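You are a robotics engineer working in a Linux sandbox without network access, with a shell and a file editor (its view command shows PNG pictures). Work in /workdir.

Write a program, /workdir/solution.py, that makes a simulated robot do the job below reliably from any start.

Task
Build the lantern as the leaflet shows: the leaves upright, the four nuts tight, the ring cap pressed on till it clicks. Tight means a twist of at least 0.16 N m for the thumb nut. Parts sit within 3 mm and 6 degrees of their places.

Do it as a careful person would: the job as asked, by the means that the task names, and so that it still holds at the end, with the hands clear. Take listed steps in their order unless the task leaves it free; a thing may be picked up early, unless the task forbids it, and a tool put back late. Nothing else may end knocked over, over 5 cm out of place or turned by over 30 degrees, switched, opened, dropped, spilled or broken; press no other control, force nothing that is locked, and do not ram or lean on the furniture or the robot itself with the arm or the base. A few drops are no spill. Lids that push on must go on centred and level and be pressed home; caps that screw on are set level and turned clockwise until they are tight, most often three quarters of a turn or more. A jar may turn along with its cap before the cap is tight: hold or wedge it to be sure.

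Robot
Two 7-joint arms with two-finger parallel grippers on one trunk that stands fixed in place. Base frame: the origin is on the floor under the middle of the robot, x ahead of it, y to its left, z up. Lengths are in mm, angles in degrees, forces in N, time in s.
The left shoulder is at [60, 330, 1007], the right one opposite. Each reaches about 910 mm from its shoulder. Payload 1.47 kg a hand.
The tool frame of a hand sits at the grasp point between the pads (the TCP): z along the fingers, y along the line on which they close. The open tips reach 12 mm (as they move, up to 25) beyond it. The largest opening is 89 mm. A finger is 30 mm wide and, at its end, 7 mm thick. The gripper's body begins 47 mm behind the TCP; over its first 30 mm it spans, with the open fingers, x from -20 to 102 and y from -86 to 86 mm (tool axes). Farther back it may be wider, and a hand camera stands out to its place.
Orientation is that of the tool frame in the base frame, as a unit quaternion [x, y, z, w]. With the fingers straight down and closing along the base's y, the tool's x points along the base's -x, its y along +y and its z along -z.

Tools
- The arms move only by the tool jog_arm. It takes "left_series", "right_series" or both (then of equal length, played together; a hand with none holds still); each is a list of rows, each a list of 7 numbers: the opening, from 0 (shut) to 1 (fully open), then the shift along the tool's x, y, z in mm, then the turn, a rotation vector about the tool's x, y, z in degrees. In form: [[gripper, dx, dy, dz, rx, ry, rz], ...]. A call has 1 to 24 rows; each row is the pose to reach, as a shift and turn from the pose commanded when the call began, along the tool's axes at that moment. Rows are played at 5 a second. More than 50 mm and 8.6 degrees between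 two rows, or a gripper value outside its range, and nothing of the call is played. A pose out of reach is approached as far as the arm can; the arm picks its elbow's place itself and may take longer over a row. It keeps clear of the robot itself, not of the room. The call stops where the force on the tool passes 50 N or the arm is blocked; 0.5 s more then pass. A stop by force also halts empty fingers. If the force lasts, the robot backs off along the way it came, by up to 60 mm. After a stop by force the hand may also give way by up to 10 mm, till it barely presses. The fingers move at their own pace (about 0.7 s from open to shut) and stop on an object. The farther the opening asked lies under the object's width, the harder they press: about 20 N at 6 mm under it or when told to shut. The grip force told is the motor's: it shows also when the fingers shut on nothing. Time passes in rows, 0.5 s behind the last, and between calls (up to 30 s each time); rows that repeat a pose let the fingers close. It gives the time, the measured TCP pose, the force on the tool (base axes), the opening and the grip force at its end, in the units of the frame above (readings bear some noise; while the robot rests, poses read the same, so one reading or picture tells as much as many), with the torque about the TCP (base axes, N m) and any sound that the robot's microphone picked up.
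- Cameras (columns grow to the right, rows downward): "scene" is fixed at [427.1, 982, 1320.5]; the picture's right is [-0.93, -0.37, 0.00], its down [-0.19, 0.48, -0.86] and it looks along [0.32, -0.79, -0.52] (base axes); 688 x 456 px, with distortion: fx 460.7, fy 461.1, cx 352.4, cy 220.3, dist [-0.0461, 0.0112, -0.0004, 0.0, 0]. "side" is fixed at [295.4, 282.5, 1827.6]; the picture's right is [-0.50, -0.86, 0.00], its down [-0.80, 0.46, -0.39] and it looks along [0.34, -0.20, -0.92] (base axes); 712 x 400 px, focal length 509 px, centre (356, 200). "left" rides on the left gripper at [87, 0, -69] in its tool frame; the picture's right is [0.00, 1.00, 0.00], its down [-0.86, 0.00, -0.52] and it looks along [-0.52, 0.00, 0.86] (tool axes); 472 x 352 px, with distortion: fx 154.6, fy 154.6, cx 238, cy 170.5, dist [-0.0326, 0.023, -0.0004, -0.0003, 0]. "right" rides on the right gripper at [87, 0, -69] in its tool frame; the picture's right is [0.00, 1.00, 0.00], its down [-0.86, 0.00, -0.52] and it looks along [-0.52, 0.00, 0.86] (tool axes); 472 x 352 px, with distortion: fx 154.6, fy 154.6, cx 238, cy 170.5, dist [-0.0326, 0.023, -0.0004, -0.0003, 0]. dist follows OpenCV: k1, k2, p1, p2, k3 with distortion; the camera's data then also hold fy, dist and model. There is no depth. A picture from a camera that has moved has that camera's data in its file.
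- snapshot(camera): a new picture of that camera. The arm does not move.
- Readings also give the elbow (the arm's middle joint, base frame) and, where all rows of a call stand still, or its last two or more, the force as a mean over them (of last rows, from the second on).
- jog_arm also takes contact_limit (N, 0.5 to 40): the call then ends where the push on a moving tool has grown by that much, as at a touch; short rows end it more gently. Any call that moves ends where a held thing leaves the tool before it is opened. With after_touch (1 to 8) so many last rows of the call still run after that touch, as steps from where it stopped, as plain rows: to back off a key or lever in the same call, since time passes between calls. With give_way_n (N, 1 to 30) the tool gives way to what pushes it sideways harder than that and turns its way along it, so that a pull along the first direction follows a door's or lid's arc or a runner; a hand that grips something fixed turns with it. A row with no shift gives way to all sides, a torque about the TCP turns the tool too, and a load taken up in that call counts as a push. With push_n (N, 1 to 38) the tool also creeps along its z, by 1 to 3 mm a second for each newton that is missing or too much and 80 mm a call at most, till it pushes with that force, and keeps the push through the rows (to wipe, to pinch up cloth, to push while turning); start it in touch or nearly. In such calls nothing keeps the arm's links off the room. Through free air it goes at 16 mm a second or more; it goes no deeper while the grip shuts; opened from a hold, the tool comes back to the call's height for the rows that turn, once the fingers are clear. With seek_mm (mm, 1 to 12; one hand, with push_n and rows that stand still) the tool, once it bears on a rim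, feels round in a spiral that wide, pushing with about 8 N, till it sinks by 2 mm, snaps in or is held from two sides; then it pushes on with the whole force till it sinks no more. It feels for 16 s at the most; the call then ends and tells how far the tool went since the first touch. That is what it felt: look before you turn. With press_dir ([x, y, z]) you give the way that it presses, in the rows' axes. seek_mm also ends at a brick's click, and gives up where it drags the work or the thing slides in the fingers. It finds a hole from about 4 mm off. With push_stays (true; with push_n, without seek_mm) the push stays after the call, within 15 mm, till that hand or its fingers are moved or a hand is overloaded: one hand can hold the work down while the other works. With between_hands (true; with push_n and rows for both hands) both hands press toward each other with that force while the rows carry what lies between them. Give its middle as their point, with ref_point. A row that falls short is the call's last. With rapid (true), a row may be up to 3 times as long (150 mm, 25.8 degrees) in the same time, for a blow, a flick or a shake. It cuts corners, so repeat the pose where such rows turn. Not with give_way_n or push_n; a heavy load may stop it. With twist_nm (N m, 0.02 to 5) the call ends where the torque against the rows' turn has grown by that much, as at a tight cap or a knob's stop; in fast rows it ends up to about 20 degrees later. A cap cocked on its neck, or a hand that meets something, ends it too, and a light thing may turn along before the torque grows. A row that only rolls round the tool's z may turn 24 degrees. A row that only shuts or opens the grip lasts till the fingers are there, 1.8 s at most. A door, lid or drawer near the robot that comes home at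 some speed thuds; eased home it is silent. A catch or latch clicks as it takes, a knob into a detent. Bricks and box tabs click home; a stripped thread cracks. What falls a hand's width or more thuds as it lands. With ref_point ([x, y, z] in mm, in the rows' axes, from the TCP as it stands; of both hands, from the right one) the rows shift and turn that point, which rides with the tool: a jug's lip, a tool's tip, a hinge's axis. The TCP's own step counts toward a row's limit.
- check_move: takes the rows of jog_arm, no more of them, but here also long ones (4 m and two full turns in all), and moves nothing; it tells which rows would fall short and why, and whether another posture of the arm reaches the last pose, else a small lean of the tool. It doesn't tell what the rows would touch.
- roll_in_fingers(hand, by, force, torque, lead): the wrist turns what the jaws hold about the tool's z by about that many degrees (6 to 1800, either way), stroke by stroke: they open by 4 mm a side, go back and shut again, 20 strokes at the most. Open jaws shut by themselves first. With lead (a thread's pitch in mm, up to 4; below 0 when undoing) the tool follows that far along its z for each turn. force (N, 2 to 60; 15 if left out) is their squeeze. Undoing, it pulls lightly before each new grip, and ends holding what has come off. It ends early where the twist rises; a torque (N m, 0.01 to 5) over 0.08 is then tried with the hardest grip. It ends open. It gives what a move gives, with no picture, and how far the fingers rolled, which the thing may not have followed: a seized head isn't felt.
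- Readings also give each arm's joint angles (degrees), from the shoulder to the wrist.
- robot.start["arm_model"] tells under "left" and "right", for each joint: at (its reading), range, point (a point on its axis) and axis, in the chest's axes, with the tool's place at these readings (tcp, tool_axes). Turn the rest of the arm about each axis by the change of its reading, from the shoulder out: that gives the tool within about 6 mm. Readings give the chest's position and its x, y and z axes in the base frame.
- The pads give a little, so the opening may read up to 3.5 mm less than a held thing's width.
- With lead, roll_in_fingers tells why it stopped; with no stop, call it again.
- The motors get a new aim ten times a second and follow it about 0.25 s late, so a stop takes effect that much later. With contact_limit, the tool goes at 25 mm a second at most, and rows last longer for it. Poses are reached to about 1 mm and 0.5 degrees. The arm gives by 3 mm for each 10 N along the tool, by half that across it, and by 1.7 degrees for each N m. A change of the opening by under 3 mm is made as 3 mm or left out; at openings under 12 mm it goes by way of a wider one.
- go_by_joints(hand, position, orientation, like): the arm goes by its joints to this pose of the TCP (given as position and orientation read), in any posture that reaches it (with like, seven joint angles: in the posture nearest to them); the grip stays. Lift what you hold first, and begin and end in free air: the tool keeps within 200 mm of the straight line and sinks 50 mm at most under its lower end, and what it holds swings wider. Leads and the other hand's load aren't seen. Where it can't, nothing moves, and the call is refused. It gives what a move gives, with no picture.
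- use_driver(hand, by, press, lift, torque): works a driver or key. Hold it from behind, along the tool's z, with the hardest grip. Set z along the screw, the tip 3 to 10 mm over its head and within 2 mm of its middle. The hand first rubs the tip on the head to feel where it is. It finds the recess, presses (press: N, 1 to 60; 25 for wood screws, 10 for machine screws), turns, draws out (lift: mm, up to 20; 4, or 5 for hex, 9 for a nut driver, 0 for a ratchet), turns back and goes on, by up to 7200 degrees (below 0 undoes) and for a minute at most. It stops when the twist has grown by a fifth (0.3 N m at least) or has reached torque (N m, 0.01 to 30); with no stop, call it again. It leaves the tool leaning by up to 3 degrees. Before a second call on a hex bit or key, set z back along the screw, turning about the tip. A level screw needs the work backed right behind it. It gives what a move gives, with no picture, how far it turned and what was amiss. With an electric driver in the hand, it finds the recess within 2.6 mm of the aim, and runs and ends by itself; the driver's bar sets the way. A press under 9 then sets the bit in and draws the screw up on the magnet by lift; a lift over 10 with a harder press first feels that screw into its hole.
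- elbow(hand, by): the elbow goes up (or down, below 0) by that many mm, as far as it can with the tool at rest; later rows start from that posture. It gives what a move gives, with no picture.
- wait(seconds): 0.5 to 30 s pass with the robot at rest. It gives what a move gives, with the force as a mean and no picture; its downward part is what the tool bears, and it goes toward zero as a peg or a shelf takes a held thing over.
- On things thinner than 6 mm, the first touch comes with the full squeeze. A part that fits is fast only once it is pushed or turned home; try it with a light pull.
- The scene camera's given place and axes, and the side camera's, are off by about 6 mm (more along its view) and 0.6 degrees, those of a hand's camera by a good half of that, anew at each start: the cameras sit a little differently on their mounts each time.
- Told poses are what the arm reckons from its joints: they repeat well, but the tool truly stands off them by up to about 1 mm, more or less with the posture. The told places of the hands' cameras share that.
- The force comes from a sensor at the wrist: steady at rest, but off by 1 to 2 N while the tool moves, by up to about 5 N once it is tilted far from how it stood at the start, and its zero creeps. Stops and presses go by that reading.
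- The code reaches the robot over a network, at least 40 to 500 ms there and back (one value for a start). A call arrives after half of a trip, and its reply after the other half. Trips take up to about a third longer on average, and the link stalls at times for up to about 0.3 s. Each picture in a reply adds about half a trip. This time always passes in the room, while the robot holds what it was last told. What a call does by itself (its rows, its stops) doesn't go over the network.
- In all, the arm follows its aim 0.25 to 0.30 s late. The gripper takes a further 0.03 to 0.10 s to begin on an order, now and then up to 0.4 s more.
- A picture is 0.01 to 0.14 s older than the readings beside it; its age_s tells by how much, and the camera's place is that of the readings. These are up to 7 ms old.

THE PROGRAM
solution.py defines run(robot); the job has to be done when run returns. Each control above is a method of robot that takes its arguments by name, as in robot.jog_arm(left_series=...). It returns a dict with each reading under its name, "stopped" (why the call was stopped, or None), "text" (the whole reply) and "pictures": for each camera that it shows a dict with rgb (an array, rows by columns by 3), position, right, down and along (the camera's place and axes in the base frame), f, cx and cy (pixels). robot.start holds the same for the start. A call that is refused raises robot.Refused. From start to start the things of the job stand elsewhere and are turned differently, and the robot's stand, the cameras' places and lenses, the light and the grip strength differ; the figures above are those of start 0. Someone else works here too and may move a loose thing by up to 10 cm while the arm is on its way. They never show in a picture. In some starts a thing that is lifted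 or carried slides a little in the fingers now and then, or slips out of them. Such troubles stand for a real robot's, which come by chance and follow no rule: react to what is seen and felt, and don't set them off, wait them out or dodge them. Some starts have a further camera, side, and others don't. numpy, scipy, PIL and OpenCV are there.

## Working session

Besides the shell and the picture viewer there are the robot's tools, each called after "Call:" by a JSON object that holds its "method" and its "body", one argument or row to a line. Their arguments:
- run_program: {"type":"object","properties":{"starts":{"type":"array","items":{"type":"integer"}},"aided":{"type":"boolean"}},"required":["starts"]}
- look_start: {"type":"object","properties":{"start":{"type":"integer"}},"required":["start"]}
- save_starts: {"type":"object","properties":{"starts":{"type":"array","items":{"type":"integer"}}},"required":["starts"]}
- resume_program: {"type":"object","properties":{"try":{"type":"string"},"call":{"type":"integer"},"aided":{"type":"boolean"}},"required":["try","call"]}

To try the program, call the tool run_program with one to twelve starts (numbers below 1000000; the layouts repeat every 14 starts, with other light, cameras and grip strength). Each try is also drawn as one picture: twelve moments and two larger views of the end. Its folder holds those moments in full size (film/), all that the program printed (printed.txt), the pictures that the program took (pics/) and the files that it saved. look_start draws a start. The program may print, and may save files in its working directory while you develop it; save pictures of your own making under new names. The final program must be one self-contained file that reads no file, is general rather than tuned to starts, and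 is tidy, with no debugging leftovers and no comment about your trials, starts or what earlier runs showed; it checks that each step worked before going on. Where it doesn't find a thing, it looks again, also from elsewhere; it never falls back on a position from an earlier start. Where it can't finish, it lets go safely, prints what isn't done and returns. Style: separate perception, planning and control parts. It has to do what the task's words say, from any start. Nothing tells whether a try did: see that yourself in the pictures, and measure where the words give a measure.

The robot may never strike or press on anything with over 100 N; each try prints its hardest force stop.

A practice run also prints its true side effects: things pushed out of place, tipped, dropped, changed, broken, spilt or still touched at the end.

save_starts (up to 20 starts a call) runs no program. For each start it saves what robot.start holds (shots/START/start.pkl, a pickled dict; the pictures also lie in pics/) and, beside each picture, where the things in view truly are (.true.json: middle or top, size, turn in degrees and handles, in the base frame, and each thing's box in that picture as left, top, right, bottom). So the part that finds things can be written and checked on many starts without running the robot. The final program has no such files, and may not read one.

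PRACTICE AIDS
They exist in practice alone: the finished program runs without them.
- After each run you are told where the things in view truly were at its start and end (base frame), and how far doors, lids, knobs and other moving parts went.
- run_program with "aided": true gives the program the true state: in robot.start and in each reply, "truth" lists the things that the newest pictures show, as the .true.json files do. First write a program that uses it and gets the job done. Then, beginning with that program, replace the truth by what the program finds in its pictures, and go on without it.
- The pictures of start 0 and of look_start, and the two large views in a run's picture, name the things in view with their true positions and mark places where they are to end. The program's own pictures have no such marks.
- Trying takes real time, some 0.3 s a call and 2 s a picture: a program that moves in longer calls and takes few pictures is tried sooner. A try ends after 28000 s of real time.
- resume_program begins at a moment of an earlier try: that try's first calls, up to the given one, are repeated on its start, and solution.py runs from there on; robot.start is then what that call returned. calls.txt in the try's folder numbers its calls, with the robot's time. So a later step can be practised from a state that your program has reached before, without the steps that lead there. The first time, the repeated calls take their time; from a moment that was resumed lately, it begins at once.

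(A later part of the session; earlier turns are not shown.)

```bash
cd /workdir && sed -n 331,620p src/40_plan.py
```

```text
class Righting:
    """How a fallen part is taken: between which heights of its axis, and how well within the pads these should lie;
    and with what lean and from how high it may be let go and still come to stand."""

    def __init__(self, sections, bite, lean, drop):
        self.sections, self.bite, self.lean, self.drop = sections, bite, lean, drop


RIGHTINGS = {
    "post": Righting(((86, 94), (60, 68), (108, 116)), 10, 0, 1),
    "candle": Righting(((42, 62), (25, 45)), 10, 4, 2),
    "dish": Righting(((0, 20),), 5, 20, 10),
    "nut": Righting(((4.5, NUT_HEIGHT),), 4, 16, 12),
    "cap": Righting(((0, 9),), 4, 20, 10),
}
STEEPEST = 53.0
PAD_HALF_WIDTH = 15.0


class SideGrip:
    """A way to take a fallen part and to put it down with another `lean`. `frame` is the part's own, spun so
    that the fingers close along its y and come from its -x side, `swing` off its axis; `side` is 1 with the
    camera on the +x side and -1 with it opposite. The closing line is off the level by `roll`."""

    def __init__(self, part, frame, swing, side, roll, lean):
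        self.part, self.how, self.width = part, RIGHTINGS[part.kind], GRIPS[part.kind].width
        self.axes = frame @ tool_pose((0, 0, 0), 90 - 90 * side, side * swing)
        self.rest = part.shape.resting(turn((0, lean, 0)) @ frame[:3, :3].T)
        self.opening = min(GRIPS[part.kind].opening + 0.6 * abs(roll), FULL_OPENING)
        self.cost = 0.4 * abs(roll) + 0.2 * abs(swing - lean) + 0.5 * (lean if lean < 45 else 0)

    def holds(self):
        """Triples of (cost, the tool's pose in the part's frame, by how much the part drops when it is let go)
        for the firmest holds at which the fingers clear the table and what else the part may lie on."""
        part, how = self.part, self.how
        shifts = np.array([(aside, 0, bite) for aside in range(-14, 15) for bite in range(-3, 18)], float)
        fingers = np.vstack([gripper_solids(opening)[k].hull() for opening in (self.opening, self.width) for k in (2, 5)])
        skin = apply(part.pose, part.shape.skin)
        for rank, section in enumerate(how.sections):
            tips = shifted(self.axes, np.mean(section) * UP)
            tool = tips @ pose(-tip_reach(self.width) * UP)
            line = apply(inverse(tips), np.linspace(*section, 9)[:, None] * UP)[None] - shifts[:, None]
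            firmness = ramp(np.minimum(PAD_HALF_WIDTH - np.abs(line[..., 0]), -line[..., 2]), 0, how.bite).mean(1)
            taking, putting = (apply(T @ tool, fingers)[:, 2].min() + shifts @ (T @ tool)[2, :3] for T in (part.pose, self.rest))
            drop = np.maximum(1 - putting, 0)
            cost = np.where((firmness > 0.3) & (drop <= how.drop), 25 * (1 - firmness) + drop + 0.1 * shifts[:, 2], np.inf)
            floors = (max(TABLE + 1.5, skin[:, 2].min() + over) for over in (-20, 3, 9))
            for k in {np.argmin(np.where(taking > floor, cost, 1e9)) for floor in floors}:
                hold = tool @ pose(shifts[k])
                passing = np.vstack([apply(inverse(raised(part.pose @ hold, rise)), skin) for rise in (0, 12, 24, 36)])
                if (cost[k] < np.inf and taking[k] > TABLE + 1.5
                        and min(solid.gap(passing).min() for solid in gripper_solids(self.opening) + [HAND_CAMERA]) > 3):
                    yield self.cost + cost[k] + 2 * rank, hold, drop[k]

    def best_take(self, arm, space):
        """The best of these holds for an arm, with the cost of getting there added, or None."""
        roughly = self.part.pose @ shifted(self.axes, self.part.shape.middle)
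        if arm.spare(roughly) < -45 or abs(arm.twist(roughly)) > MOST_TWIST + 5:
            return None
        takes = [(cost + visit_cost(arm, space, self.part.pose @ hold, self.opening, look_height(self.part)), hold, drop)
                 for cost, hold, drop in self.holds()]
        return min((take for take in takes if take[0] < np.inf), key=lambda take: take[0], default=None)


def side_grips(part, leans):
    """The ways to take a fallen part and put it down with one of these leans. A post is the same at either end."""
    for where in [part.pose] + [part.shape.flipped(part.pose)] * (part.kind == "post"):
        low_side = np.degrees(np.arctan2(-where[2, 1], -where[2, 0]))
        spins = [(low_side + roll, roll) for roll in (0, 12, -12, 24, -24)]
        if lean_of(where) > 170:
            spins = [(spin, 0) for spin in range(0, 360, 30)]
        for (spin, roll), tilt, side, lean in itertools.product(spins, (52, 45, 38, 30, 15, 0, -20, -40), (1, -1), leans):
            if abs(lean_of(where) - tilt - lean) < STEEPEST:
                yield SideGrip(Part(part.kind, where), upright(0, 0, 0, spin), lean_of(where) - tilt, side, roll, lean)


def plan_turn(arms, space, part, leans, radius):
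    """Plans to take a fallen part and put it on a free spot with one of these leans, the best first."""
    grips = sorted(side_grips(part, leans), key=lambda grip: grip.cost)
    takes = ((grip.best_take(arm, space), arm, grip) for grip, arm in itertools.product(grips, arms))
    takes = sorted(itertools.islice((each for each in takes if each[0]), 24), key=lambda each: each[0][0])
    spots = {arm: free_spots([arm], space, radius, arm.shoulder[:2] + 500 * unit(part.xy - arm.shoulder[:2]))[:8] for arm in arms}
    for first in range(0, len(takes), 4):
        plans = []
        for (take_cost, hold, drop), arm, grip in takes[first:first + 4]:
            end = inverse(part.pose) @ grip.part.pose
            for spot, yaw in itertools.product(spots[arm], range(0, 360, 30)):
                goal = spot @ upright(0, 0, drop, yaw) @ grip.rest
                cost = take_cost + visit_cost(arm, space, goal @ hold, grip.opening, ON_THE_TABLE.rise)
                if cost < np.inf:
                    plans.append(Carry(cost, arm, part, end @ hold, goal @ inverse(end), grip.opening))
        for plan in sorted(plans, key=lambda plan: plan.cost)[:40]:
            if (plan.arm.attains(part.pose @ plan.hold) and plan.arm.attains(plan.goal @ plan.hold)
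                    and plan.has_route(space, ON_THE_TABLE.rise)):
                yield plan


def plan_righting(arms, space, part):
    """A plan to stand a fallen part up, or else to lay it down so that it can be stood up next. Or None."""
    most = RIGHTINGS[part.kind].lean
    stand_up = lambda fallen: next(plan_turn(arms, space, fallen, sorted({0, most / 2, most}), fallen.shape.radius + 10), None)
    direct = stand_up(part)
    if direct:
        return direct
    lying = {"cap": (110,), "nut": (90, 100)}.get(part.kind, (90,))
    for plan in itertools.islice(plan_turn(arms, space, part, lying, np.linalg.norm(part.shape.middle) + 15), 12):
        if stand_up(Part(part.kind, shifted(part.shape.resting(plan.goal[:3, :3], TABLE), (*apply(plan.goal, part.shape.middle)[:2], 0)))):
            return plan
    return None


def plan_drag(arms, space, part):
    """A plan to slide a low part out into the open with the shut fingers pressed on it:
    the arm, the tool's pose as it touches the part, and the shift. Or None."""
    skin = apply(part.pose, part.shape.skin)
    top = np.array([*part.middle[:2], skin[np.linalg.norm(skin[:, :2] - part.middle[:2], axis=1) < 14, 2].max()])
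    walls = KDTree(np.vstack([space.points[space.points[:, 2] > skin[:, 2].min() + 3], [[0, 0, 0]]]))
    room = lambda shift: min(walls.query(skin + shift)[0].min(), 50)
    options = []
    for length, heading in itertools.product((50, 90, 140), range(0, 360, 10)):
        shift = length * direction(heading)
        end = top + shift
        if (min(room(share * shift) for share in np.linspace(0.05, 1, length // 6)) > min(room(0), 6) - 1
                and space.table.inside(end) > part.shape.radius + 35 and space.table.leaflet_gap(end[None])[0] > 80):
            far = min(arm.range_to(end) for arm in arms)
            options.append((0.1 * length - room(shift) + 0.3 * max(far - 620, 0) + 1.5 * max(far - 750, 0), shift))
    for _, shift in sorted(options, key=lambda option: option[0])[:20]:
        touches = []
        for arm, heading, tilt in itertools.product(arms, range(0, 360, 30), (0, 15, 30, 45)):
            T = tool_pose(top, heading, tilt) @ pose((PAD_HALF_WIDTH * (tilt > 0), 0, -tip_reach(0)))
            touches.append((0.3 * tilt + sum(visit_cost(arm, space, shifted(T, s), 0, 30) for s in (0 * shift, shift)), arm, T))
        cost, arm, T = min(touches, key=lambda touch: touch[0])
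        if cost < np.inf:
            return arm, T, shift
    return None


# ======================================================================================
# Planning: where to look from
# ======================================================================================

# Position, heading and tilt of the tool for the views of the whole table.
SURVEY = {
    "right": [(540, -400, 970, -25, 25), (640, -330, 960, 45, 10), (720, -180, 970, 10, 30),
              (600, -130, 960, -50, 10), (540, -20, 970, 30, 25)],
    "left": [(540, 590, 970, 25, 25), (640, 450, 960, -45, 10), (700, 300, 970, -10, 25),
             (600, 220, 960, 50, 10), (680, 80, 970, -25, 30)],
}


def survey_poses(arm, top, variant):
    """Views of the table from over the height `top`; each variant takes them from somewhat elsewhere."""
    dx, dy, swing = ((0, 0, 0), (-40, -70, 20), (-20, 70, -20))[variant % 3]
    return [arm.within_reach(tool_pose((x + dx, y + dy, max(z, top + 60)), heading + swing, tilt))
            for x, y, z, heading, tilt in SURVEY[arm.side]]


def lookout(mount, target, azimuth, aside, above):
    """The tool's pose for a look at `target` from that side, with the target well clear of the fingers."""
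    T = tool_pose((0, 0, 0), azimuth + 180, np.degrees(np.arctan2(aside, above)))
    return shifted(T, target + aside * direction(azimuth) + above * UP - (T @ mount)[:3, 3])


def lookouts(arm, mount, space, target, asides):
    """Triples of (azimuth, distance aside, tool pose) for the looks at `target` that an arm can take."""
    for azimuth, aside in itertools.product(range(0, 360, 15), asides):
        T = lookout(mount, target, azimuth, aside, max(0.7 * aside, TABLE + 310 - target[2]))
        wrist = T[:3, 3] - WRIST_BACK * T[:3, 2]
        if (arm.spare(T) > 15 and abs(arm.twist(T)) < 80 and wrist[0] > 230 and arm.range_to(wrist) > 280
                and space.clearance(arm, T, FULL_OPENING) > 15):
            yield azimuth, aside, T


def close_lookouts(arm, mount, space, part):
    """The same for looks at a small part from just over it, with a cost in place of the distance.
    A lying candle is best seen from its ends."""
    for heading, tilt, above in itertools.product(range(0, 360, 30), (0, 25), (40, 90, 150)):
        T = arm.within_reach(tool_pose(part.middle + (part.shape.radius + above) * UP, heading, tilt))
        target, sight = apply(inverse(T), [part.middle]), (T @ mount)[:3, 3] - part.middle
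        hidden = any(solid.hides(target, mount[:3, 3], 15)[0] for solid in gripper_solids(FULL_OPENING))
        if (not hidden and unit(-sight) @ (T @ mount)[:3, 2] > 0.77 and abs(arm.twist(T)) < MOST_TWIST
                and space.clearance(arm, T, FULL_OPENING) > 15):
            off_its_ends = (part.kind == "candle" and part.fallen) * (1 - abs(unit(sight) @ part.pose[:3, 2]))
            yield np.degrees(np.arctan2(sight[1], sight[0])), 2 * np.linalg.norm(sight) + 600 * off_its_ends, T


def side_on_poses(arm, T, load, eye):
    """Poses of the tool near T, with its load lifted over the rods and turned so that `eye` sees it from the side."""
    foot = (T @ load.pose)[:3, 3]
    for angle in sorted(range(-90, 91, 10), key=abs):
        turned = arm.within_reach(upright(*foot[:2], TABLE + ROD_TOP + 37, angle) @ pose(-foot) @ T)
        if side_share(turned, eye) > SIDE_ON + 0.15 and abs(arm.twist(T) + angle) < MOST_TWIST:
            yield turned


# ======================================================================================
# Planning: where the base should stand
# ======================================================================================

TRAILER_LENGTHS = (130.0, 200.0)
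PLATE = Box((0, 0, 0), (77, 77, 1e4))


def towed(start, rod, end, length, share=1.0):
    """Pose of the base after its rod (a point in its frame) is drawn that share of the straight way to `end`."""
    first = apply(start, rod)
    way = (end - first) * (1, 1, 0)
    behind = np.degrees(np.arctan2(-way[1], -way[0]))
    angle = np.radians(wrap(yaw_of(start) + np.degrees(np.arctan2(-rod[1], -rod[0])) - behind))
    swing = 2 * np.arctan(np.tan(angle / 2) * np.exp(-share * np.linalg.norm(way) / length)) - angle
    return pose(first + share * way, turn((0, 0, np.degrees(swing))) @ start[:3, :3]) @ pose(-rod)


def site_cost(site, arms, suppliers, table):
    """How awkward the lantern is to build with its base at `site`; infinite if it can't be done.
    `suppliers` names the arm that reaches the posts and the one that reaches the panes."""
    def tilt(arm, seat, period):
        T = site @ seat
        use = np.cos(np.radians(wrap(yaw_of(T) - arm.bearing(T), period)))
        return max(arm.range_to(T[:3, 3]) - 645, 0) / (4.3 * max(use, 0.05))

    overhang = -table.inside(apply(site, PLATE.hull())).min()
    rods = np.array([(site @ seat)[:3, 3] for seat in SEATS["nut"]])
    farthest = np.min([arm.range_to(rods) for arm in arms], 0).max()
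    tilts = [min(tilt(arm, seat, 90) + 30 * (arm is not suppliers["post"]) for arm in arms) for seat in SEATS["post"]]
    pane_tilts = [tilt(suppliers["pane"], seat, 180) for seat in SEATS["pane"]]
    if overhang > 35 or farthest > 687 or max(pane_tilts) > 36:
        return np.inf
    tilts += pane_tilts
    return max(overhang + 15, 0) + 0.5 * max(farthest - 640, 0) + 2 * max(farthest - 675, 0) + 0.25 * sum(tilts) + 0.5 * max(tilts)


class Tow:
    """A plan to draw the base by one rod to `end`, and the room that this takes."""

    def __init__(self, start, rod, end):
        self.rod, self.end = rod, end
        self.sites = [towed(start, rod, end, length) for length in TRAILER_LENGTHS]
        self.lane = [towed(start, rod, end, length, share) for length in TRAILER_LENGTHS for share in np.linspace(0.15, 1, 6)]

    @staticmethod
    def gap(poses, points):
        return np.min([PLATE.gap(apply(inverse(T), points)) for T in poses], 0)

    def room(self, points):
        """How far points keep from where the base passes and from where the hands will work."""
        return np.minimum(self.gap(self.lane, points) - 15, self.gap(self.sites, points) - 45)

    def in_the_way(self, parts):
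        return [part for part in parts if self.room(part.pose[None, :3, 3])[0] < part.shape.radius]


def plan_tows(base, arms, suppliers, fixed, loose):
    """Ways to draw the base to a good site, the best first. `fixed` is the space of all that stays."""
    options, low = [], fixed.points[fixed.points[:, 2] < TABLE + 30]
    for seat in SEATS["nut"]:
        rod = seat[:3, 3] * (1, 1, 0)
        first, leading = apply(base.pose, rod), unit(base.pose[:3, :3] @ rod)
        for x, y in itertools.product(range(480, 700, 15), range(-150, 280, 15)):
            end = np.array([x, y, TABLE])
            if unit(end - first) @ leading < 0.3:
                continue
            sites = [towed(base.pose, rod, end, length) for length in TRAILER_LENGTHS]
            cost = max(site_cost(site, arms, suppliers, fixed.table) for site in sites)
            if cost < np.inf:
                tow = Tow(base.pose, rod, end)
                lane_gap, site_gap = (tow.gap(poses, low).min(initial=99) for poses in (tow.lane, tow.sites))
                if lane_gap > 10:
                    cost += 10 * len(tow.in_the_way(loose)) + max(30 - lane_gap, 0) + 0.5 * max(45 - site_gap, 0)
                    options.append((cost + 10 * (1 - unit(end - first) @ leading), tow))
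    return sorted(options, key=lambda option: option[0])


def plan_rod_grip(arms, space, base, tow):
    """The arm and the tool's pose in the base's frame for a tow, or None."""
    grip, options = GRIPS["base"], []
    way = tow.end - apply(base.pose, tow.rod)
    for arm, tilt, heading in itertools.product(arms, TILTS, grip.headings):
        hold = pose(tow.rod) @ grip.tool(heading, tilt)
        T = base.pose @ hold
        cost = 0.5 * abs(tilt) + visit_cost(arm, space, T, grip.opening, look_height(base))
        if cost < np.inf and arm.spare(raised(shifted(T, way), 60)) > 10:
            options.append((cost + 0.05 * abs(arm.twist(shifted(T, way))), arm, hold))
    return min(options, key=lambda option: option[0])[1:] if options else None
```

```bash
cd /workdir && cat src/50_control.py
```

```text
# ======================================================================================
# Control: one hand
# ======================================================================================

class Trouble(Exception):
    """A step didn't go as planned."""


class Hand:
    """Moves one arm, and keeps its last readings, the pose that it was last told and what it holds."""

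    def __init__(self, robot, side):
        self.robot, self.side, self.arm, self.camera = robot, side, Arm(robot.start, side), Camera(side)
        self.heard_snap = False
        self.read(robot.start)
        self.aim, self.opening, self.load, self.taken_as = self.at, FULL_OPENING, None, None
        self.mount = inverse(self.at) @ told_pose(robot.start["pictures"][side])

    def read(self, reply):
        reading = lambda name: np.array(reply[f"{self.side}_{name}"])
        self.at = pose(reading("position"), Rotation.from_quat(reading("orientation")).as_matrix())
        self.force, self.moment, self.width = reading("contact_force"), reading("moment"), float(reading("grip_width"))
        self.joints = reading("joint angles")
        self.heard_snap |= any(line.startswith("heard") and ("snap" in line or "click" in line)
                               for line in reply["text"].splitlines())
        self.reply = reply  # dev
        return reply

    def holds(self, width):
        return max(width - 4.5, width / 2) < self.width < width + 3.5

    def take_up(self, part, hold):
        """From now on the part counts as held, with the tool at the pose `hold` in its frame."""
        self.load, self.taken_as = part, Part(part.kind, part.pose)
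        part.pose, part.hand = inverse(hold), self.side

    def unload(self):
        """From now on the load counts as standing where it is."""
        if self.load:
            self.load.pose, self.load.hand, self.load = self.at @ self.load.pose, None, None

    def play(self, poses, **options):
        """Go through the poses; gives the last reply, whose "stopped" tells if that ended early."""
        for first in range(0, len(poses), 24):
            batch, back = poses[first:first + 24], inverse(self.aim)
            rows = [[min(self.opening / FULL_OPENING, 1.0), *(back @ T)[:3, 3].tolist(), *turn_vector(back @ T).tolist()]
                    for T in batch]
            reply = self.read(self.robot.jog_arm(**{self.side + "_series": rows}, **options))
            self.aim = self.nearest_on_way(batch) if reply["stopped"] else batch[-1]
            if self.load and self.width < GRIPS[self.load.kind].width / 2:
                show(self, 'LOST')  # dev
                raise Trouble(f"the {self.load.kind} has left the fingers")
            if reply["stopped"]:
                show(self, '  stopped')  # dev
                break
        return reply

    def steps(self, goals, step):
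        poses = [self.aim]
        for goal in goals:
            poses += self.arm.blend(poses[-1], goal, step)
        return poses[1:]

    def nearest_on_way(self, goals):
        """After a stop the arm is told the pose on its way that it has got to."""
        return min(self.steps(goals, 0.3), key=lambda T: distance(T, self.at) + 0.5 * angle_between(T, self.at))

    def move(self, *goals, step=42.0):
        """Go through free air and come to rest."""
        reply = self.play(self.steps(goals, step) + [goals[-1]])
        if distance(self.at, self.aim) > 2: show(self, '  off')  # dev
        if reply["stopped"] or distance(self.at, goals[-1]) > 10:
            show(self, 'move failed')  # dev
            self.aim = self.at
            raise Trouble(f"the {self.side} hand didn't get where it was sent ({reply['stopped']})")

    def trim(self):
        """At rest in free air, the hand stands where it was told: forget what error has crept into the aim."""
        if distance(self.at, self.aim) > 0.25:
            self.aim = pose(self.at[:3, 3], self.aim[:3, :3])

    def ease(self, *goals):
        """Go slowly through what should be free air, and back off from a touch."""
        start = self.aim
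        reply = self.play(self.steps(goals, 5.0) + [goals[-1]], contact_limit=5.0)
        if reply["stopped"] or distance(self.at, goals[-1]) > 8:
            self.move(start, step=15)
            raise Trouble(f"the {self.side} hand met something on its way")
        self.trim()

    def press(self, goal):
        """Aim at a pose close by, and rest there till the force reads steady."""
        return self.play(self.steps([goal], 2.0) + [goal, goal])

    def set_fingers(self, opening):
        self.opening = opening
        self.play([self.aim])

    def refresh(self):
        self.read(self.robot.wait(seconds=0.5))

    def swing_to(self, goal):
        """Go by the joints, into the posture that all other moves start from."""
        self.read(self.robot.go_by_joints(hand=self.side, position=goal[:3, 3].tolist(),
                                          orientation=Rotation.from_matrix(goal[:3, :3]).as_quat().tolist(),
                                          like=self.arm.posture(goal).tolist()))
        self.aim = self.at

    def roll(self, angle, torque):
        """Screw on what the fingers are round. Tells how far they rolled and whether the torque was reached."""
        reply = self.read(self.robot.roll_in_fingers(hand=self.side, by=angle, force=15, torque=torque, lead=THREAD_PITCH))
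        self.aim, self.opening = self.at, self.width
        show(self, '  roll')  # dev
        if reply["stopped"] and "twist" not in reply["stopped"]:
            raise Trouble(f"the nut doesn't turn as it should ({reply['stopped']})")
        return reply["fingers rolled"], "torque asked" in (reply["stopped"] or "")

    def unwind(self):
        """Bring the last joint back to mid-range, the way round that it came."""
        twist = -self.arm.axes[0][2] * self.joints[6]
        count = int(abs(twist) / 20) + 1
        self.play([self.aim @ upright(0, 0, 0, twist * k / count) for k in range(1, count + 1)])


# ======================================================================================
# Control: both hands in the scene
# ======================================================================================

class Rig:
    """Takes the hands to places among the things, and takes pictures from there."""

    def __init__(self, robot, scene):
        self.robot, self.scene, self.surveys = robot, scene, 0
        self.hands = [Hand(robot, side) for side in ("right", "left")]
        self.arms = [hand.arm for hand in self.hands]

    def hand_of(self, arm):
        return self.hands[self.arms.index(arm)]

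    def other(self, hand):
        return self.hands[1 - self.hands.index(hand)]

    def space(self, *without):
        things = [thing for thing in self.scene.things() if not thing.hand and thing not in without]
        return Space(things, self.scene.table, {hand.arm: hand.aim for hand in self.hands})

    def planning_space(self, *without):
        """The space as it is for a hand that works while the other is parked."""
        things = [thing for thing in self.scene.things() if not thing.hand and thing not in without]
        return Space(things, self.scene.table, {arm: arm.park for arm in self.arms})

    def route(self, hand, goal, berths=(20,)):
        load = hand.load and (hand.load.shape, hand.load.pose)
        return self.space().route(hand.arm, hand.aim, goal, hand.width if load else hand.opening, load, berths)

    def travel(self, hand, goal):
        route = self.route(hand, goal, (20, 10, 2))
        if not route:
            raise Trouble(f"there is no free way for the {hand.side} hand")
        hand.move(*route[0])
        hand.trim()
        if distance(hand.aim, goal) > 4:
            hand.ease(*route[1])

    def park(self, hand):
        if distance(hand.aim, hand.arm.park) > 3:
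            self.travel(hand, hand.arm.park)
            hand.swing_to(hand.arm.park)

    def park_both(self):
        for hand in self.hands:
            self.park(hand)

    def go_alone(self, hand, goal):
        self.park(self.other(hand))
        self.travel(hand, goal)

    def look(self, hand):
        reply = self.robot.snapshot(camera=hand.side)
        picture = reply["pictures"][hand.side]
        tools = {each.side: each.at for each in self.hands}
        tools[hand.side] = told_pose(picture) @ inverse(hand.mount)
        view = View(hand.camera, picture, tools, {each.side: each.width for each in self.hands})
        view.reply = reply  # dev
        return view

    def survey(self):
        """Views of the whole table, from both hands; they end parked."""
        views = []
        self.park_both()
        for hand in self.hands:
            hand.opening = FULL_OPENING
            for T in survey_poses(hand.arm, self.scene.top(), self.surveys):
                hand.move(T)
                views.append(self.look(hand))
            hand.move(hand.arm.park)
            hand.swing_to(hand.arm.park)
        self.surveys += 1
        return views

    def look_round(self, options, count):
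        """Views from sides that lie as far apart as the hands can get. `options` gives the looks that an arm can take."""
        views, azimuths, space = [], [], self.planning_space()
        options = [(hand, *option) for hand in self.hands for option in options(hand.arm, hand.mount, space)]
        while options and len(views) < count:
            spread = lambda azimuth: min([abs(wrap(azimuth - used)) for used in azimuths] or [abs(wrap(azimuth - 180))])
            hand, azimuth, _, T = options.pop(np.argmax([min(spread(option[1]), 110) - 0.3 * option[2] for option in options]))
            self.park(self.other(hand))
            hand.opening = FULL_OPENING
            if self.route(hand, T):
                self.travel(hand, T)
                views.append(self.look(hand))
                azimuths.append(azimuth)
        return views

    def look_at(self, target, count=3):
        return self.look_round(lambda *setting: lookouts(*setting, target, (130, 190, 260)), count)

    def examine(self, part):
        if part.kind not in SMALL:
            return self.look_at(part.middle)
        return self.look_round(lambda *setting: close_lookouts(*setting, part), 3)

    def post_watcher(self, holder, target, elsewhere=False):
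        """Bring the other hand to where it sees the holder's load from the side, or past the fingers if
        they cover that side; if asked, to `elsewhere` than it is. Gives that hand, or None."""
        watcher, facing = self.other(holder), heading_of(holder.aim)
        best_sine = 0.6 if GRIPS[holder.load.kind].tip_height < 10 else 0.95
        merit = lambda azimuth, aside, _: -abs(abs(np.sin(np.radians(azimuth - facing))) - best_sine) - aside / 300
        options = lookouts(watcher.arm, watcher.mount, self.space(), target, (200, 240, 280, 330))
        options = [option for option in options if not elsewhere or distance(option[2], watcher.aim) > 80]
        for azimuth, aside, T in sorted(options, key=lambda option: -merit(*option))[:6]:
            if self.route(watcher, T):
                log('  watcher', azimuth, aside, 'facing %.0f' % facing)  # dev
                self.travel(watcher, T)
                return watcher
        log('  NO WATCHER')  # dev
        return None

    def show_side(self, holder, watcher):
        """Turn the holder's load so that the watcher sees it from the side, if need be. Tells whether it was turned."""
        eye = watcher.aim @ watcher.mount
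        for T in side_on_poses(holder.arm, holder.aim, holder.load, eye) if side_share(holder.aim, eye) < SIDE_ON + 0.05 else ():
            if self.route(holder, T):
                log('  turned', '%.2f -> %.2f' % (side_share(holder.aim, eye), side_share(T, eye)))  # dev
                self.travel(holder, T)
                return True
        return False
```

```bash
cd /workdir && cat src/60_skills.py
```

```text
# ======================================================================================
# Control: taking, setting down and fitting parts
# ======================================================================================

NUT_TORQUES = (0.25, 0.25, 0.25, 0.25, 0.2)
CAP_FORCE = 18.0
HEAVIER_THAN_A_PART = 1.7
NOTABLE_SLIDE = 2.0


def search_pattern(pitch=1.3):
    """Shifts round a point, the nearest first."""
    rings = ((1, range(0, 360, 60)), (np.sqrt(3), range(30, 360, 60)), (2.3, range(0, 360, 60)))
    return [radius * pitch * direction(heading) for radius, headings in rings for heading in headings]


def sink(hand, goal, entry):
    """Go straight down to a little below `goal`, slowly where a touch is likely. Gives the height over `goal`
    at which the load bears on something, or None."""
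    heights = [hand.aim[2, 3] - goal[2, 3]]
    while heights[-1] > -10:
        slow = heights[-1] < 9 or -3 < heights[-1] - entry < 8
        heights.append(heights[-1] - (1.2 if slow else 5.0))
    if not hand.play([raised(goal, height) for height in heights], contact_limit=3.0)["stopped"]:
        return None
    hand.press(raised(goal, hand.at[2, 3] - goal[2, 3] - 2.0))
    return hand.at[2, 3] - goal[2, 3]


def feel_slide(hand, goal, fitting):
    """Touch the entry with the load, beside its seat. Gives how much lower the load hangs than was thought."""
    beside = (hand.aim @ hand.load.pose @ hand.load.own_axes())[:3, :2] @ fitting.aside
    entry = shifted(goal, (*beside[:2], fitting.entry))
    hand.press(raised(entry, hand.aim[2, 3] - entry[2, 3]))
    free = hand.force
    for _ in range(4):
        slide = sink(hand, entry, 0)
        log('  feel', slide and round(slide, 1), hand.force - free)  # dev
        if slide is None or hand.force[2] > free[2] + 1.5:
            break
    hand.move(raised(hand.aim, 6), raised(entry, max(slide or 0, 0) + 12), step=4)
    return slide


def lower(hand, goal, fitting, probes):
    """Bring the load down till it rests on the seat that the tool's pose `goal` stands for. Where it is held up,
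    it follows the slant that it bears on, or else tries up to `probes` places round about. Tells whether it sits."""
    goal = raised(goal, fitting.rests_at)
    hand.press(raised(goal, hand.aim[2, 3] - goal[2, 3]))
    free, pattern, offset, followed = hand.force, search_pattern()[:probes], np.zeros(3), 0
    while True:
        height = sink(hand, shifted(goal, offset), fitting.entry - fitting.rests_at)
        if height is None:
            return False
        push = hand.force - free
        sideways = np.hypot(push[0], push[1])
        log('  lower h %.1f' % height, 'push', push, 'offset', offset)  # dev
        if sideways > 0.45 * max(push[2], 0) + 0.6 and followed < (3 if height < fitting.play else 10):
            offset, followed = offset + np.clip(0.2 * sideways, 0.5, 1.0) * unit(push * (1, 1, 0)), followed + 1
        elif push[2] < 1.5 and followed < 10:
            followed += 1
            continue
        elif height < fitting.play:
            return True
        elif pattern:
            offset = pattern.pop(0)
        else:
            return False
        hand.move(raised(hand.aim, 5), raised(shifted(goal, offset), height + 3), step=3)


def tighten(hand):
    """Screw the nut between the fingers down till it is tight. Gives the number of turns that this took."""
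    rolled = 0
    for torque in NUT_TORQUES:
        angle, tight = hand.roll(1200, torque)
        rolled += angle
        if tight:
            log('  tight', torque, 'rolled', rolled)  # dev
            return rolled / 360
    raise Trouble("the nut doesn't get tight")


def click_on(hand, goal):
    """Press the cap down till it snaps on. If no snap was heard, a light pull tells whether it holds."""
    while not hand.heard_snap and hand.force[2] < CAP_FORCE and hand.aim[2, 3] > goal[2, 3] - 20:
        hand.press(raised(hand.aim, -2))
        show(hand, '  press %.1f' % (hand.at[2, 3] - goal[2, 3]))  # dev
    if hand.heard_snap:
        return True
    hand.press(raised(hand.at, 3))
    show(hand, '  pull')  # dev
    return hand.force[2] < -2.5


class Handling:
    """What the hands do with the parts."""

    def __init__(self, rig):
        self.rig, self.scene = rig, rig.scene

    def grasp(self, arm, part, hold, opening):
        """Look at a part once more from close by, and shut the fingers on it.
        Gives the hand, and the force that it read while it was empty."""
        hand, grip = self.rig.hand_of(arm), GRIPS[part.kind]
        back = look_height(part) * (UP if part.fallen else part.pose[:3, 2])
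        hand.opening = opening
        self.rig.go_alone(hand, shifted(part.pose @ hold, back))
        view = self.rig.look(hand)
        keep(self, 'pre_' + part.kind, [view], part)  # dev
        if not confirm([view], part, self.scene.things(), PANE_EDGE_ON if part.kind == "pane" else None, (6, 3, 1.5, 1.5)):
            self.leave(hand, part)
            raise Trouble(f"the {part.kind} isn't where it was")
        goal = part.pose @ hold
        hand.ease(shifted(goal, back), goal)
        free, hand.heard_snap = hand.force, False
        hand.set_fingers(0)
        show(hand, '  shut')  # dev
        if not hand.holds(grip.width):
            self.let_go(hand, opening, back[2])
            self.leave(hand, part)
            raise Trouble(f"the fingers missed the {part.kind}")
        return hand, free

    def leave(self, hand, part):
        """Go away from a part that will have to be found anew."""
        self.rig.park(hand)
        self.scene.loose = [other for other in self.scene.loose if other is not part]

    def pick(self, plan):
        """Take a part and lift it a little. If its rack comes along, put that down and work the part loose."""
        part = plan.part
        log('PICK', part.kind, part.xy, plan.arm.side, 'cost %.0f' % plan.cost, 'head %.0f -> %.0f' % (heading_of(part.pose @ plan.hold), heading_of(plan.goal @ plan.hold)), 'tilt %.0f' % (180 - lean_of(plan.hold)), 'to', plan.goal[:3, 3])  # dev
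        hand, free = self.grasp(plan.arm, part, plan.hold, plan.opening)
        hand.take_up(part, plan.hold)
        grip, start = GRIPS[part.kind], hand.aim
        for _ in range(3):
            hand.move(raised(start, grip.lift), step=8)
            weight = free[2] - hand.force[2]
            log('  weight', part.kind, '%.2f' % weight)  # dev
            if weight < HEAVIER_THAN_A_PART or part.kind not in RACKED:
                return hand
            hand.move(start, step=4)
            hand.move(*(start @ part.pose @ upright(s, s, 0, 2 * s) @ plan.hold for s in (1, -1, 0.5, -0.5, 0)), step=1)
        self.let_go(hand, plan.opening, look_height(part))
        raise Trouble(f"the {part.kind} is stuck in what it stands in")

    def let_go(self, hand, opening, rise):
        """Open the fingers and go straight up."""
        hand.unload()
        hand.play([pose(hand.at[:3, 3], hand.aim[:3, :3])])
        hand.set_fingers(opening)
        hand.move(hand.arm.within_reach(raised(hand.aim, rise)), step=20)

    def set_down(self, hand, where):
        """Put the load down at the pose `where`."""
        part, goal = hand.load, where @ inverse(hand.load.pose)
        self.rig.go_alone(hand, raised(goal, ON_THE_TABLE.rise))
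        if not lower(hand, goal, ON_THE_TABLE, 0):
            raise Trouble(f"the {part.kind} doesn't come to stand on the table")
        show(hand, '  set down %.1f' % (hand.at[2, 3] - goal[2, 3]))  # dev
        self.let_go(hand, GRIPS[part.kind].opening, look_height(part))
        part.pose = pose((*part.xy, where[2, 3]), where[:3, :3])

    def put_back(self, hand):
        """Stand the load on a free spot of the table; a pane goes back into its rack, a fallen part where it lay."""
        part, where = hand.load, hand.taken_as.pose
        self.rig.park(self.rig.other(hand))
        if hand.taken_as.fallen:
            return self.set_down(hand, where)
        if part.kind != "pane":
            for spot in itertools.islice(plan_set_down(hand.arm, self.rig.space(), part, where[:2, 3]), 8):
                if self.rig.route(hand, raised(spot @ inverse(part.pose), ON_THE_TABLE.rise)):
                    return self.set_down(hand, spot)
            raise Trouble(f"there is no room to set the {part.kind} down")
        self.rig.travel(hand, hand.arm.within_reach(raised(where @ inverse(part.pose), IN_THE_RACK.rise)))
        goal = where @ inverse(part.pose)
        if not lower(hand, goal, IN_THE_RACK, 18):
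            hand.move(raised(goal, IN_THE_RACK.rise), step=8)
            raise Trouble("the pane doesn't go back into its rack")
        self.let_go(hand, GRIPS["pane"].opening, look_height(part))
        part.pose = where

    def carry(self, plan):
        self.set_down(self.pick(plan), plan.goal)

    def turn_over(self, plan):
        """Take a fallen part and put it down another way up."""
        hand = self.pick(plan)
        self.set_down(hand, plan.goal)
        self.leave(hand, plan.part)

    def drag(self, part, arm, touch, shift):
        """Press the shut fingers lightly on a part and slide it along."""
        hand = self.rig.hand_of(arm)
        log('DRAG', part.kind, part.middle, shift, 'tilt %.0f' % (180 - lean_of(touch)))  # dev
        hand.opening = 0
        self.rig.go_alone(hand, raised(touch, 30))
        try:
            if sink(hand, touch, 0) is not None:
                show(hand, '  on it')  # dev
                hand.play(hand.steps([shifted(hand.aim, shift)], 3), contact_limit=12.0)
                show(hand, '  dragged')  # dev
        finally:
            hand.move(raised(hand.aim, 30), step=10)
        part.pose = shifted(part.pose, (hand.at[:3, 3] - touch[:3, 3]) * (1, 1, 0))
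        self.leave(hand, part)

    def tow(self, tow, arm, hold):
        """Lift the base a little by one rod and draw it along the table."""
        base, grip = self.scene.lantern, GRIPS["base"]
        log('TOW', p6(base.pose), 'to', [p6(T) for T in tow.sites], arm.side, 'tilt %.0f' % (180 - lean_of(hold)))  # dev
        hand, _ = self.grasp(arm, base, hold, grip.opening)
        start, way = hand.aim, (tow.end - apply(base.pose, tow.rod)) * (1, 1, 0)
        try:
            hand.move(raised(start, grip.lift), step=2)
            show(hand, '  lifted')  # dev
            hand.move(raised(shifted(start, way), grip.lift), step=8)
            show(hand, '  towed')  # dev
        finally:
            base.pose = towed(base.pose, tow.rod, apply(hand.at @ inverse(hold), tow.rod), np.mean(TRAILER_LENGTHS))
            hand.play(hand.steps([raised(hand.aim, start[2, 3] - hand.aim[2, 3])], 2))
            self.let_go(hand, grip.opening, 70)

    def tool_at(self, load, seat):
        """The tool's pose with its load on a seat of the lantern. A nut is screwed on with the tool upright."""
        T = self.scene.lantern.pose @ seat @ inverse(load.pose)
        if load.kind == "nut":
            T = tool_pose((0, 0, 0), heading_of(T))
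            T = shifted(T, (self.scene.lantern.pose @ seat)[:3, 3] - apply(T, load.pose[:3, 3]))
        return T

    def line_up(self, hand, watcher, seat, height, shaken=False):
        """Bring the load to a height over its seat, and see just how it sits in the fingers and where the
        lantern stands. Gives how well the pictures bear the load out."""
        over_seat = lambda: hand.arm.within_reach(raised(self.tool_at(hand.load, seat), height))
        hand.ease(over_seat())
        turned = watcher and hand.load.kind in RACKED and self.rig.show_side(hand, watcher)
        own, watching = self.rig.look(hand), [self.rig.look(watcher)] if watcher else []
        keep(self, 'gauge_' + hand.load.kind, [own] + watching, hand.load)  # dev
        load_backing, lantern_backing = self.scene.gauge(own, watching, hand.load, shaken)
        if lantern_backing < 0.4 and watcher:
            raise Trouble("the lantern isn't where it was")
        if turned:
            self.rig.travel(hand, over_seat())
        return load_backing

    def approach(self, hand, watcher, seat):
        """Line the load up over its seat by sight, and find by touch whether it has slid in the fingers."""
        part, fitting, as_taken = hand.load, FITTINGS[hand.load.kind], hand.load.pose
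        hover, close = hover_height(part, fitting), fitting.entry + GRIPS[part.kind].depth + 8
        for height in (hover, close) if hover > close + 40 else (hover,):
            backing = self.line_up(hand, watcher, seat, height)
        if fitting.aside:
            slide = feel_slide(hand, self.tool_at(part, seat), fitting)
            if slide is None:
                raise Trouble(f"the {part.kind} meets nothing where its seat should be")
            part.pose = (as_taken if slide > NOTABLE_SLIDE else part.pose) @ pose(-slide * UP)
            if slide > NOTABLE_SLIDE:
                backing = self.line_up(hand, watcher, seat, fitting.entry + 16, shaken=True)
        if backing < 0.2:
            raise Trouble(f"the {part.kind} doesn't sit in the fingers as it should")

    def seat_load(self, hand, seat):
        """Bring the load down on a seat of the lantern, with the other hand watching.
        Gives that hand, or None."""
        part, fitting = hand.load, FITTINGS[hand.load.kind]
        self.rig.go_alone(hand, hand.arm.within_reach(raised(self.tool_at(part, seat), hover_height(part, fitting))))
        target = raised(self.scene.lantern.pose @ seat, fitting.entry + part.shape.height / 4)[:3, 3]
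        watcher = self.rig.post_watcher(hand, target)
        self.approach(hand, watcher, seat)
        for attempt, probes in enumerate((6, 18, 18)):
            if attempt:
                watcher = self.rig.post_watcher(hand, target, elsewhere=True) or watcher
                self.line_up(hand, watcher, seat, fitting.entry + 16, shaken=True)
            goal = self.tool_at(part, seat)
            hand.ease(raised(goal, min(hand.aim[2, 3] - goal[2, 3], fitting.entry + 14)), raised(goal, fitting.entry + 6))
            if lower(hand, goal, fitting, probes):
                return watcher
            hand.move(raised(hand.aim, goal[2, 3] + fitting.entry + 16 - hand.aim[2, 3]), step=8)
        raise Trouble(f"the {part.kind} doesn't go into its place")

    def secure(self, hand, seat, height, watcher=None):
        """Make the load fast, which rests that high over its seat, or let go of it and see that it stays there."""
        part = hand.load
        opening, rise = GRIPS[part.kind].opening, look_height(part)
        if part.kind == "nut":
            self.rig.park(self.rig.other(hand))
            hand.unload()
            try:
                done = tighten(hand) * THREAD_PITCH > height - 2
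            finally:
                self.let_go(hand, opening, rise)
                hand.unwind()
        elif part.kind == "cap":
            goal = self.tool_at(part, seat)
            if not click_on(hand, goal):
                hand.move(raised(goal, FITTINGS["cap"].rise), step=8)
                raise Trouble("the cap doesn't click on")
            self.let_go(hand, opening, rise)
            done = True
        else:
            self.let_go(hand, opening, rise)
            views = [self.rig.look(each) for each in (hand, watcher) if each]
            keep(self, 'done_' + part.kind, views, part, seat)  # dev
            done = self.scene.seen_on_seat(views, part, seat)
        if not done:
            raise Trouble(f"the {part.kind} isn't fast in its place")
        log('MOUNTED', part.kind, 't', hand.reply['t'])  # dev
        self.scene.add_to_lantern(part, seat)
        self.rig.park(hand)

    def mount(self, plan):
        """Fetch a part and fit it on its seat."""
        seat, hand = inverse(self.scene.lantern.pose) @ plan.goal, self.pick(plan)
        watcher = self.seat_load(hand, seat)
        self.secure(hand, seat, FITTINGS[plan.part.kind].rests_at, watcher)

    def finish(self, part, seat):
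        """Do what is still to be done to a part that was found on its seat."""
        log('FINISH', part.kind, p6(inverse(self.scene.lantern.pose @ seat) @ part.pose))  # dev
        if part.kind not in RESTS_AT:
            return self.scene.add_to_lantern(part, seat)
        goal = self.scene.lantern.pose @ seat
        plan = Planner(self.rig.arms, self.rig.planning_space(part), part).carry(goal, FITTINGS[part.kind])
        if not plan:
            raise Trouble(f"the {part.kind} can't be reached in its place")
        hand, _ = self.grasp(plan.arm, part, plan.hold, plan.opening)
        height, seat = part.pose[2, 3] - goal[2, 3], seat @ upright(0, 0, 0, yaw_of(part.pose) - yaw_of(goal))
        hand.take_up(part, plan.hold)
        self.secure(hand, seat, height)

    def abandon(self, hand):
        """The last resort: lower the load where it is till it bears on something, and let go."""
        part = hand.load
        sink(hand, raised(hand.aim, TABLE - (hand.aim @ part.pose)[2, 3]), 0)
        self.let_go(hand, GRIPS[part.kind].opening, look_height(part))
```

```bash
cd /workdir && grep -n -v "sighting\|  wick" runs/024_start79/log.txt | cut -c1-220 | head -90
```

```text
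1:RESUMED /workdir/runs/019_start79/log.txt
2:  off r t 369.8 [ 698.5 -108.8  971.8] d [-1.5  1.2  1.8] F [ 0.1 -0.3 -0.2] M [0.04 0.   0.03] w 88.3
3:  off r t 373.1 [579.  -59.8 965.1] d [-1.   0.2  2.1] F [ 0.2 -0.4 -0.2] M [0.06 0.03 0.  ] w 88.3
4:  off r t 376.9 [518.1  50.3 972.8] d [-1.9  0.3  2.8] F [ 0.2 -0.4 -0.1] M [0.05 0.01 0.02] w 88.3
5:  confirm roof [739.42 -65.76 740.    -0.    -0.     4.41] moved [-0.23  0.04 -0.  ] sup 0.87
6:  confirm post [ 792.7  -274.92  746.      0.11    0.09   23.33] moved [ 0.21  0.69 -0.  ] sup 0.89
7:  confirm post [ 724.96 -305.78  746.      0.16    0.21   21.9 ] moved [-0.54  0.16 -0.  ] sup 0.75
8:  confirm post [ 765.75 -214.97  746.      0.23   -0.19   25.27] moved [-0.3   0.04 -0.  ] sup 0.68
9:  confirm pane [672.92 543.97 746.01   0.6   -0.13  -0.57] moved [ 0.49 -0.19 -0.  ] sup 0.76
10:  confirm pane [671.59 401.   746.01   0.99   0.2   -0.3 ] moved [-0.25  1.05  0.01] sup 0.68
11:  confirm pane [671.89 448.5  746.01   0.75   0.17  -0.37] moved [-0.51  0.95  0.  ] sup 0.59
12:  confirm dish [570.46 307.36 740.     0.    -0.    -0.  ] moved [ 0.08 -0.19  0.  ] sup 0.88
13:  confirm nut [761.05 249.41 740.    -0.    -0.     0.  ] moved [ 0.27 -0.04 -0.  ] sup 0.89
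14:  confirm nut [655.23 326.56 740.    -0.     0.     0.  ] moved [-0.06 -0.03 -0.  ] sup 0.80
15:  confirm base [680.42 128.09 740.    -0.     0.    80.17] moved [ 0.04  0.02 -0.  ] sup 0.88
73:EXAMINE post [ 740.58 -278.19  773.02] lean 88
88:EXAMINE post [722.24 -16.37 772.35] lean 85
104:EXAMINE pane [672.27 497.02 805.5 ] lean 0
113:EXAMINE cap [590.88 431.09 767.48] lean 46
120:EXAMINE nut [549.84 187.33 749.75] lean 0
128:  off r t 721.8 [ 417.9 -430.2 1048.5] d [-2.1 -0.2 -1.5] F [-0.5  0.   0. ] M [ 0.01 -0.07 -0.01] w 88.3
129:  off l t 752.1 [699.  298.9 968.5] d [-1.  -1.1 -1.5] F [ 0.3  0.3 -0.3] M [-0.03  0.03  0.  ] w 89.0
130:  off l t 759.1 [679.   79.  968.1] d [-1.  -1.  -1.9] F [ 0.1  0.6 -0.4] M [-0.07  0.01 -0.03] w 89.0
131:  confirm roof [739.42 -65.7  740.    -0.    -0.     4.53] moved [-0.11  0.12 -0.  ] sup 0.88
132:  confirm post [ 792.75 -275.55  746.     -0.11    0.07   25.11] moved [-0.01  0.08 -0.  ] sup 0.86
133:  confirm post [ 725.45 -306.18  746.     -0.07   -0.01   24.95] moved [ 0.34  0.09 -0.  ] sup 0.76
134:  confirm post [ 766.01 -215.37  746.     -0.06   -0.23   24.22] moved [ 0.07 -0.15 -0.  ] sup 0.67
135:  confirm pane [672.79 543.94 746.     0.59  -0.05   0.16] moved [-0.04 -0.41 -0.  ] sup 0.76
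136:  confirm pane [671.68 400.56 746.     0.79   0.08  -0.22] moved [ 0.07 -0.58 -0.01] sup 0.70
137:  confirm pane [671.8  448.53 746.01   0.77   0.15  -0.29] moved [ 0.01 -0.16 -0.  ] sup 0.58
138:  confirm dish [570.51 307.38 740.    -0.    -0.     0.  ] moved [ 0.06 -0.22  0.  ] sup 0.84
139:  confirm nut [760.38 248.74 740.    -0.    -0.     0.  ] moved [-0.72 -0.03 -0.  ] sup 0.96
140:  confirm nut [655.3  326.63 740.    -0.     0.     0.  ] moved [ 0.1  -0.02 -0.  ] sup 0.77
141:  confirm nut [760.28 250.59 742.7    2.17  -1.69   0.01] moved [-0.14  0.08 -0.  ] sup 0.62
142:  confirm candle [700.77 620.95 761.24 -63.29  76.1  -77.5 ] moved [-0.12  0.46 -0.  ] sup 0.70
143:  confirm pane [672.28 496.96 746.    -0.06   0.06  -0.48] moved [ 0.19 -0.32 -0.  ] sup 0.70
144:  confirm nut [549.92 187.09 740.     0.    -0.     0.  ] moved [ 0.01 -0.05 -0.  ] sup 0.86
145:  confirm base [680.23 128.08 740.    -0.     0.    80.16] moved [-0.12 -0.03  0.  ] sup 0.90
157:  off l t 826.4 [558.4 150.1 961.4] d [-1.6  0.1 -1.6] F [ 0.1  0.1 -0.6] M [0.02 0.02 0.01] w 89.0
158:  off l t 830.1 [638.    9.2 968.7] d [-2.  -0.8 -1.3] F [-0.3  0.3 -0.3] M [-0.03 -0.05  0.  ] w 89.0
159:  confirm roof [739.56 -65.74 740.    -0.    -0.     4.52] moved [0.02 0.01 0.  ] sup 0.89
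160:  confirm post [ 793.02 -275.71  746.     -0.19   -0.07   25.13] moved [ 0.06 -0.01  0.  ] sup 0.86
161:  confirm post [ 725.49 -306.31  746.     -0.09    0.01   24.83] moved [-0.   -0.04  0.  ] sup 0.76
162:  confirm post [ 766.11 -215.48  746.     -0.11   -0.27   24.29] moved [ 0.11 -0.07  0.  ] sup 0.66
163:  confirm pane [672.56 544.22 746.01   0.62   0.01  -0.13] moved [-0.02 -0.21 -0.  ] sup 0.76
164:  confirm pane [671.7  400.8  746.     0.88   0.04  -0.28] moved [ 0.04  0.   -0.  ] sup 0.72
165:  confirm pane [671.8  448.38 746.     0.7    0.12  -0.27] moved [ 0.06 -0.04 -0.  ] sup 0.60
166:  confirm dish [570.5  307.48 740.    -0.    -0.     0.  ] moved [-0.01 -0.02  0.  ] sup 0.85
167:  confirm nut [760.95 248.57 740.    -0.    -0.     0.  ] moved [-0.05 -0.14  0.  ] sup 0.93
168:  confirm nut [655.28 326.61 740.    -0.     0.     0.  ] moved [-0.   -0.08 -0.  ] sup 0.80
169:  confirm nut [760.32 250.31 742.69   2.17  -1.69   0.01] moved [ 0.06 -0.27 -0.01] sup 0.66
170:  confirm candle [700.6  620.95 761.24 -63.28  76.11 -77.51] moved [-0.1  -0.04 -0.  ] sup 0.71
171:  confirm pane [672.22 496.97 746.    -0.04   0.04  -0.36] moved [-0.03 -0.02 -0.  ] sup 0.73
172:  confirm nut [550.02 187.17 740.     0.    -0.     0.  ] moved [ 0.02 -0.02 -0.  ] sup 0.89
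173:  confirm cap [ 602.56  431.04  755.59   47.74  -24.6  -118.51] moved [ 0.02 -0.02  0.  ] sup 0.67
174:  confirm base [680.35 128.1  740.    -0.     0.    80.17] moved [0.02 0.02 0.  ] sup 0.92
181:STOCK base [680.37 128.08 740.    -0.     0.    80.18] {} t 835.0
182:  v001 base [0.4 0.1] yaw 0.2 | roof [-0.4  0.2  0. ] yaw -0.5 | post [-0.1  0.4  0.4] yaw -88.8 | post [-0.6  0.8  0.4] yaw -90.5 | post [-0.3  0.6  0.4] yaw -89.5 | pane [0.5 0.8 0.5] yaw -0.1 | pane [0.7 0.9 0.4] 
183:PICK candle [700.57 621.07] left cost 40 head -11 -> -30 tilt 109 to [524.69 -12.5  760.15]
184:  off l t 869.6 [ 703.   607.7 1052.6] d [-0.94  1.07  2.7 ] F [ 0.1  0.7 -0.7] M [-0.11 -0.01 -0.03] w 71.7
185:  v002 pre_candle candle est-true [-0.6  0.1  0.9] yaw None tilt 90 foot 739.0
186:  confirm candle [701.34 621.21 761.24 -63.79  75.41 -76.8 ] moved [0.77 0.14 0.  ] sup 0.89
187:  shut l t 887.5 [732.2 618.7 774.3] d [0.1 0.  0.4] F [ 0.1  0.8 -0.7] M [-0.12 -0.01 -0.03] w 41.3
188:  weight candle 1.10
189:  stopped l t 911.7 [551.8 -28.6 775. ] d [ 0.64 -0.82 -0.1 ] F [0.  0.8 0.3] M [-0.14 -0.05 -0.02] w 41.3 stopped in row 14 (left hand): the force on the tool changed by as much as was asked; the commanded pose now 
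190:  lower h 1.7 push [ 0.7 -0.2  3.7] offset [0. 0. 0.]
191:  set down 1.7 l t 913.3 [551.7 -28.6 774.8] d [ 0.54 -0.82  1.8 ] F [1.  0.3 2.2] M [-0.17 -0.11 -0.02] w 41.3
192:  off l t 925.0 [ 417.   429.  1049.1] d [-3.  -1.  -0.9] F [ 0.2  0.2 -0.4] M [-0.03  0.04  0.01] w 64.3
193:  confirm roof [739.45 -65.72 740.    -0.    -0.     4.44] moved [-0.15  0.12 -0.  ] sup 0.87
194:  confirm post [ 793.02 -275.24  746.     -0.07   -0.06   23.36] moved [-0.03  0.52 -0.  ] sup 0.89
195:  confirm post [ 725.03 -306.03  746.      0.04    0.19   22.51] moved [-0.41  0.25 -0.  ] sup 0.76
196:  confirm post [ 765.97 -215.32  746.      0.03   -0.22   25.52] moved [-0.04  0.13 -0.  ] sup 0.67
197:  confirm pane [672.74 544.51 746.01   0.82  -0.13  -0.48] moved [ 0.22 -0.06 -0.  ] sup 0.82
198:  confirm pane [671.68 401.17 746.01   1.14   0.23  -0.36] moved [0.  0.3 0. ] sup 0.68
199:  confirm pane [671.73 448.43 746.     0.81   0.24  -0.25] moved [-0.09 -0.06 -0.  ] sup 0.60
200:  confirm dish [570.5  307.18 740.    -0.    -0.    -0.  ] moved [ 0.02 -0.32 -0.  ] sup 0.89
201:  confirm nut [761.67 247.33 740.     0.    -0.     0.  ] moved [ 0.79 -1.23 -0.  ] sup 0.76
202:  confirm nut [655.43 326.48 740.    -0.     0.     0.  ] moved [ 0.14 -0.15 -0.  ] sup 0.78
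203:  confirm nut [760.61 250.05 742.69   2.17  -1.69   0.01] moved [ 0.29 -0.24 -0.  ] sup 0.76
204:  confirm pane [672.1  497.11 746.     0.09   0.16  -0.9 ] moved [-0.11  0.1  -0.  ] sup 0.65
205:  confirm nut [549.98 187.25 740.     0.    -0.     0.  ] moved [-0.04  0.11 -0.  ] sup 0.83
206:  confirm cap [ 602.51  430.9   755.59   47.77  -24.33 -118.02] moved [-0.03 -0.19 -0.  ] sup 0.67
207:  confirm post [ 788.77 -316.03  775.    -99.32   72.23  125.15] moved [-0.67  0.16  0.  ] sup 0.61
208:  confirm base [680.48 128.15 740.    -0.     0.    80.15] moved [ 0.11  0.07 -0.  ] sup 0.90
230:EXAMINE candle [554.47 -29.31 760.46] lean 90
231:  off l t 1007.8 [ 417.8  430.2 1048.8] d [-2.2  0.2 -1.2] F [ 0.1  0.3 -0.9] M [-0.03  0.03  0.01] w 88.3
249:STOCK base [680.4  128.07 740.    -0.     0.    80.16] {} t 1053.5
250:  v003 base [0.4 0.1] yaw 0.2 | roof [-0.4  0.2  0. ] yaw -0.5 | post [-0.2  0.4  0.4] yaw -88.7 | post [-0.6  0.6  0.4] yaw -90.7 | post [-0.3  0.6  0.4] yaw -89.4 | pane [0.5 0.8 0.5] yaw -0.3 | pane [0.8 1.  0.4] 
251:PICK candle [584.94 -46.7 ] left cost 15 head -30 -> -120 tilt 38 to [540.  45. 740.]
252:  v004 pre_candle candle est-true [293.5 -50.6 739.5] yaw None tilt 90 foot -9.0
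```

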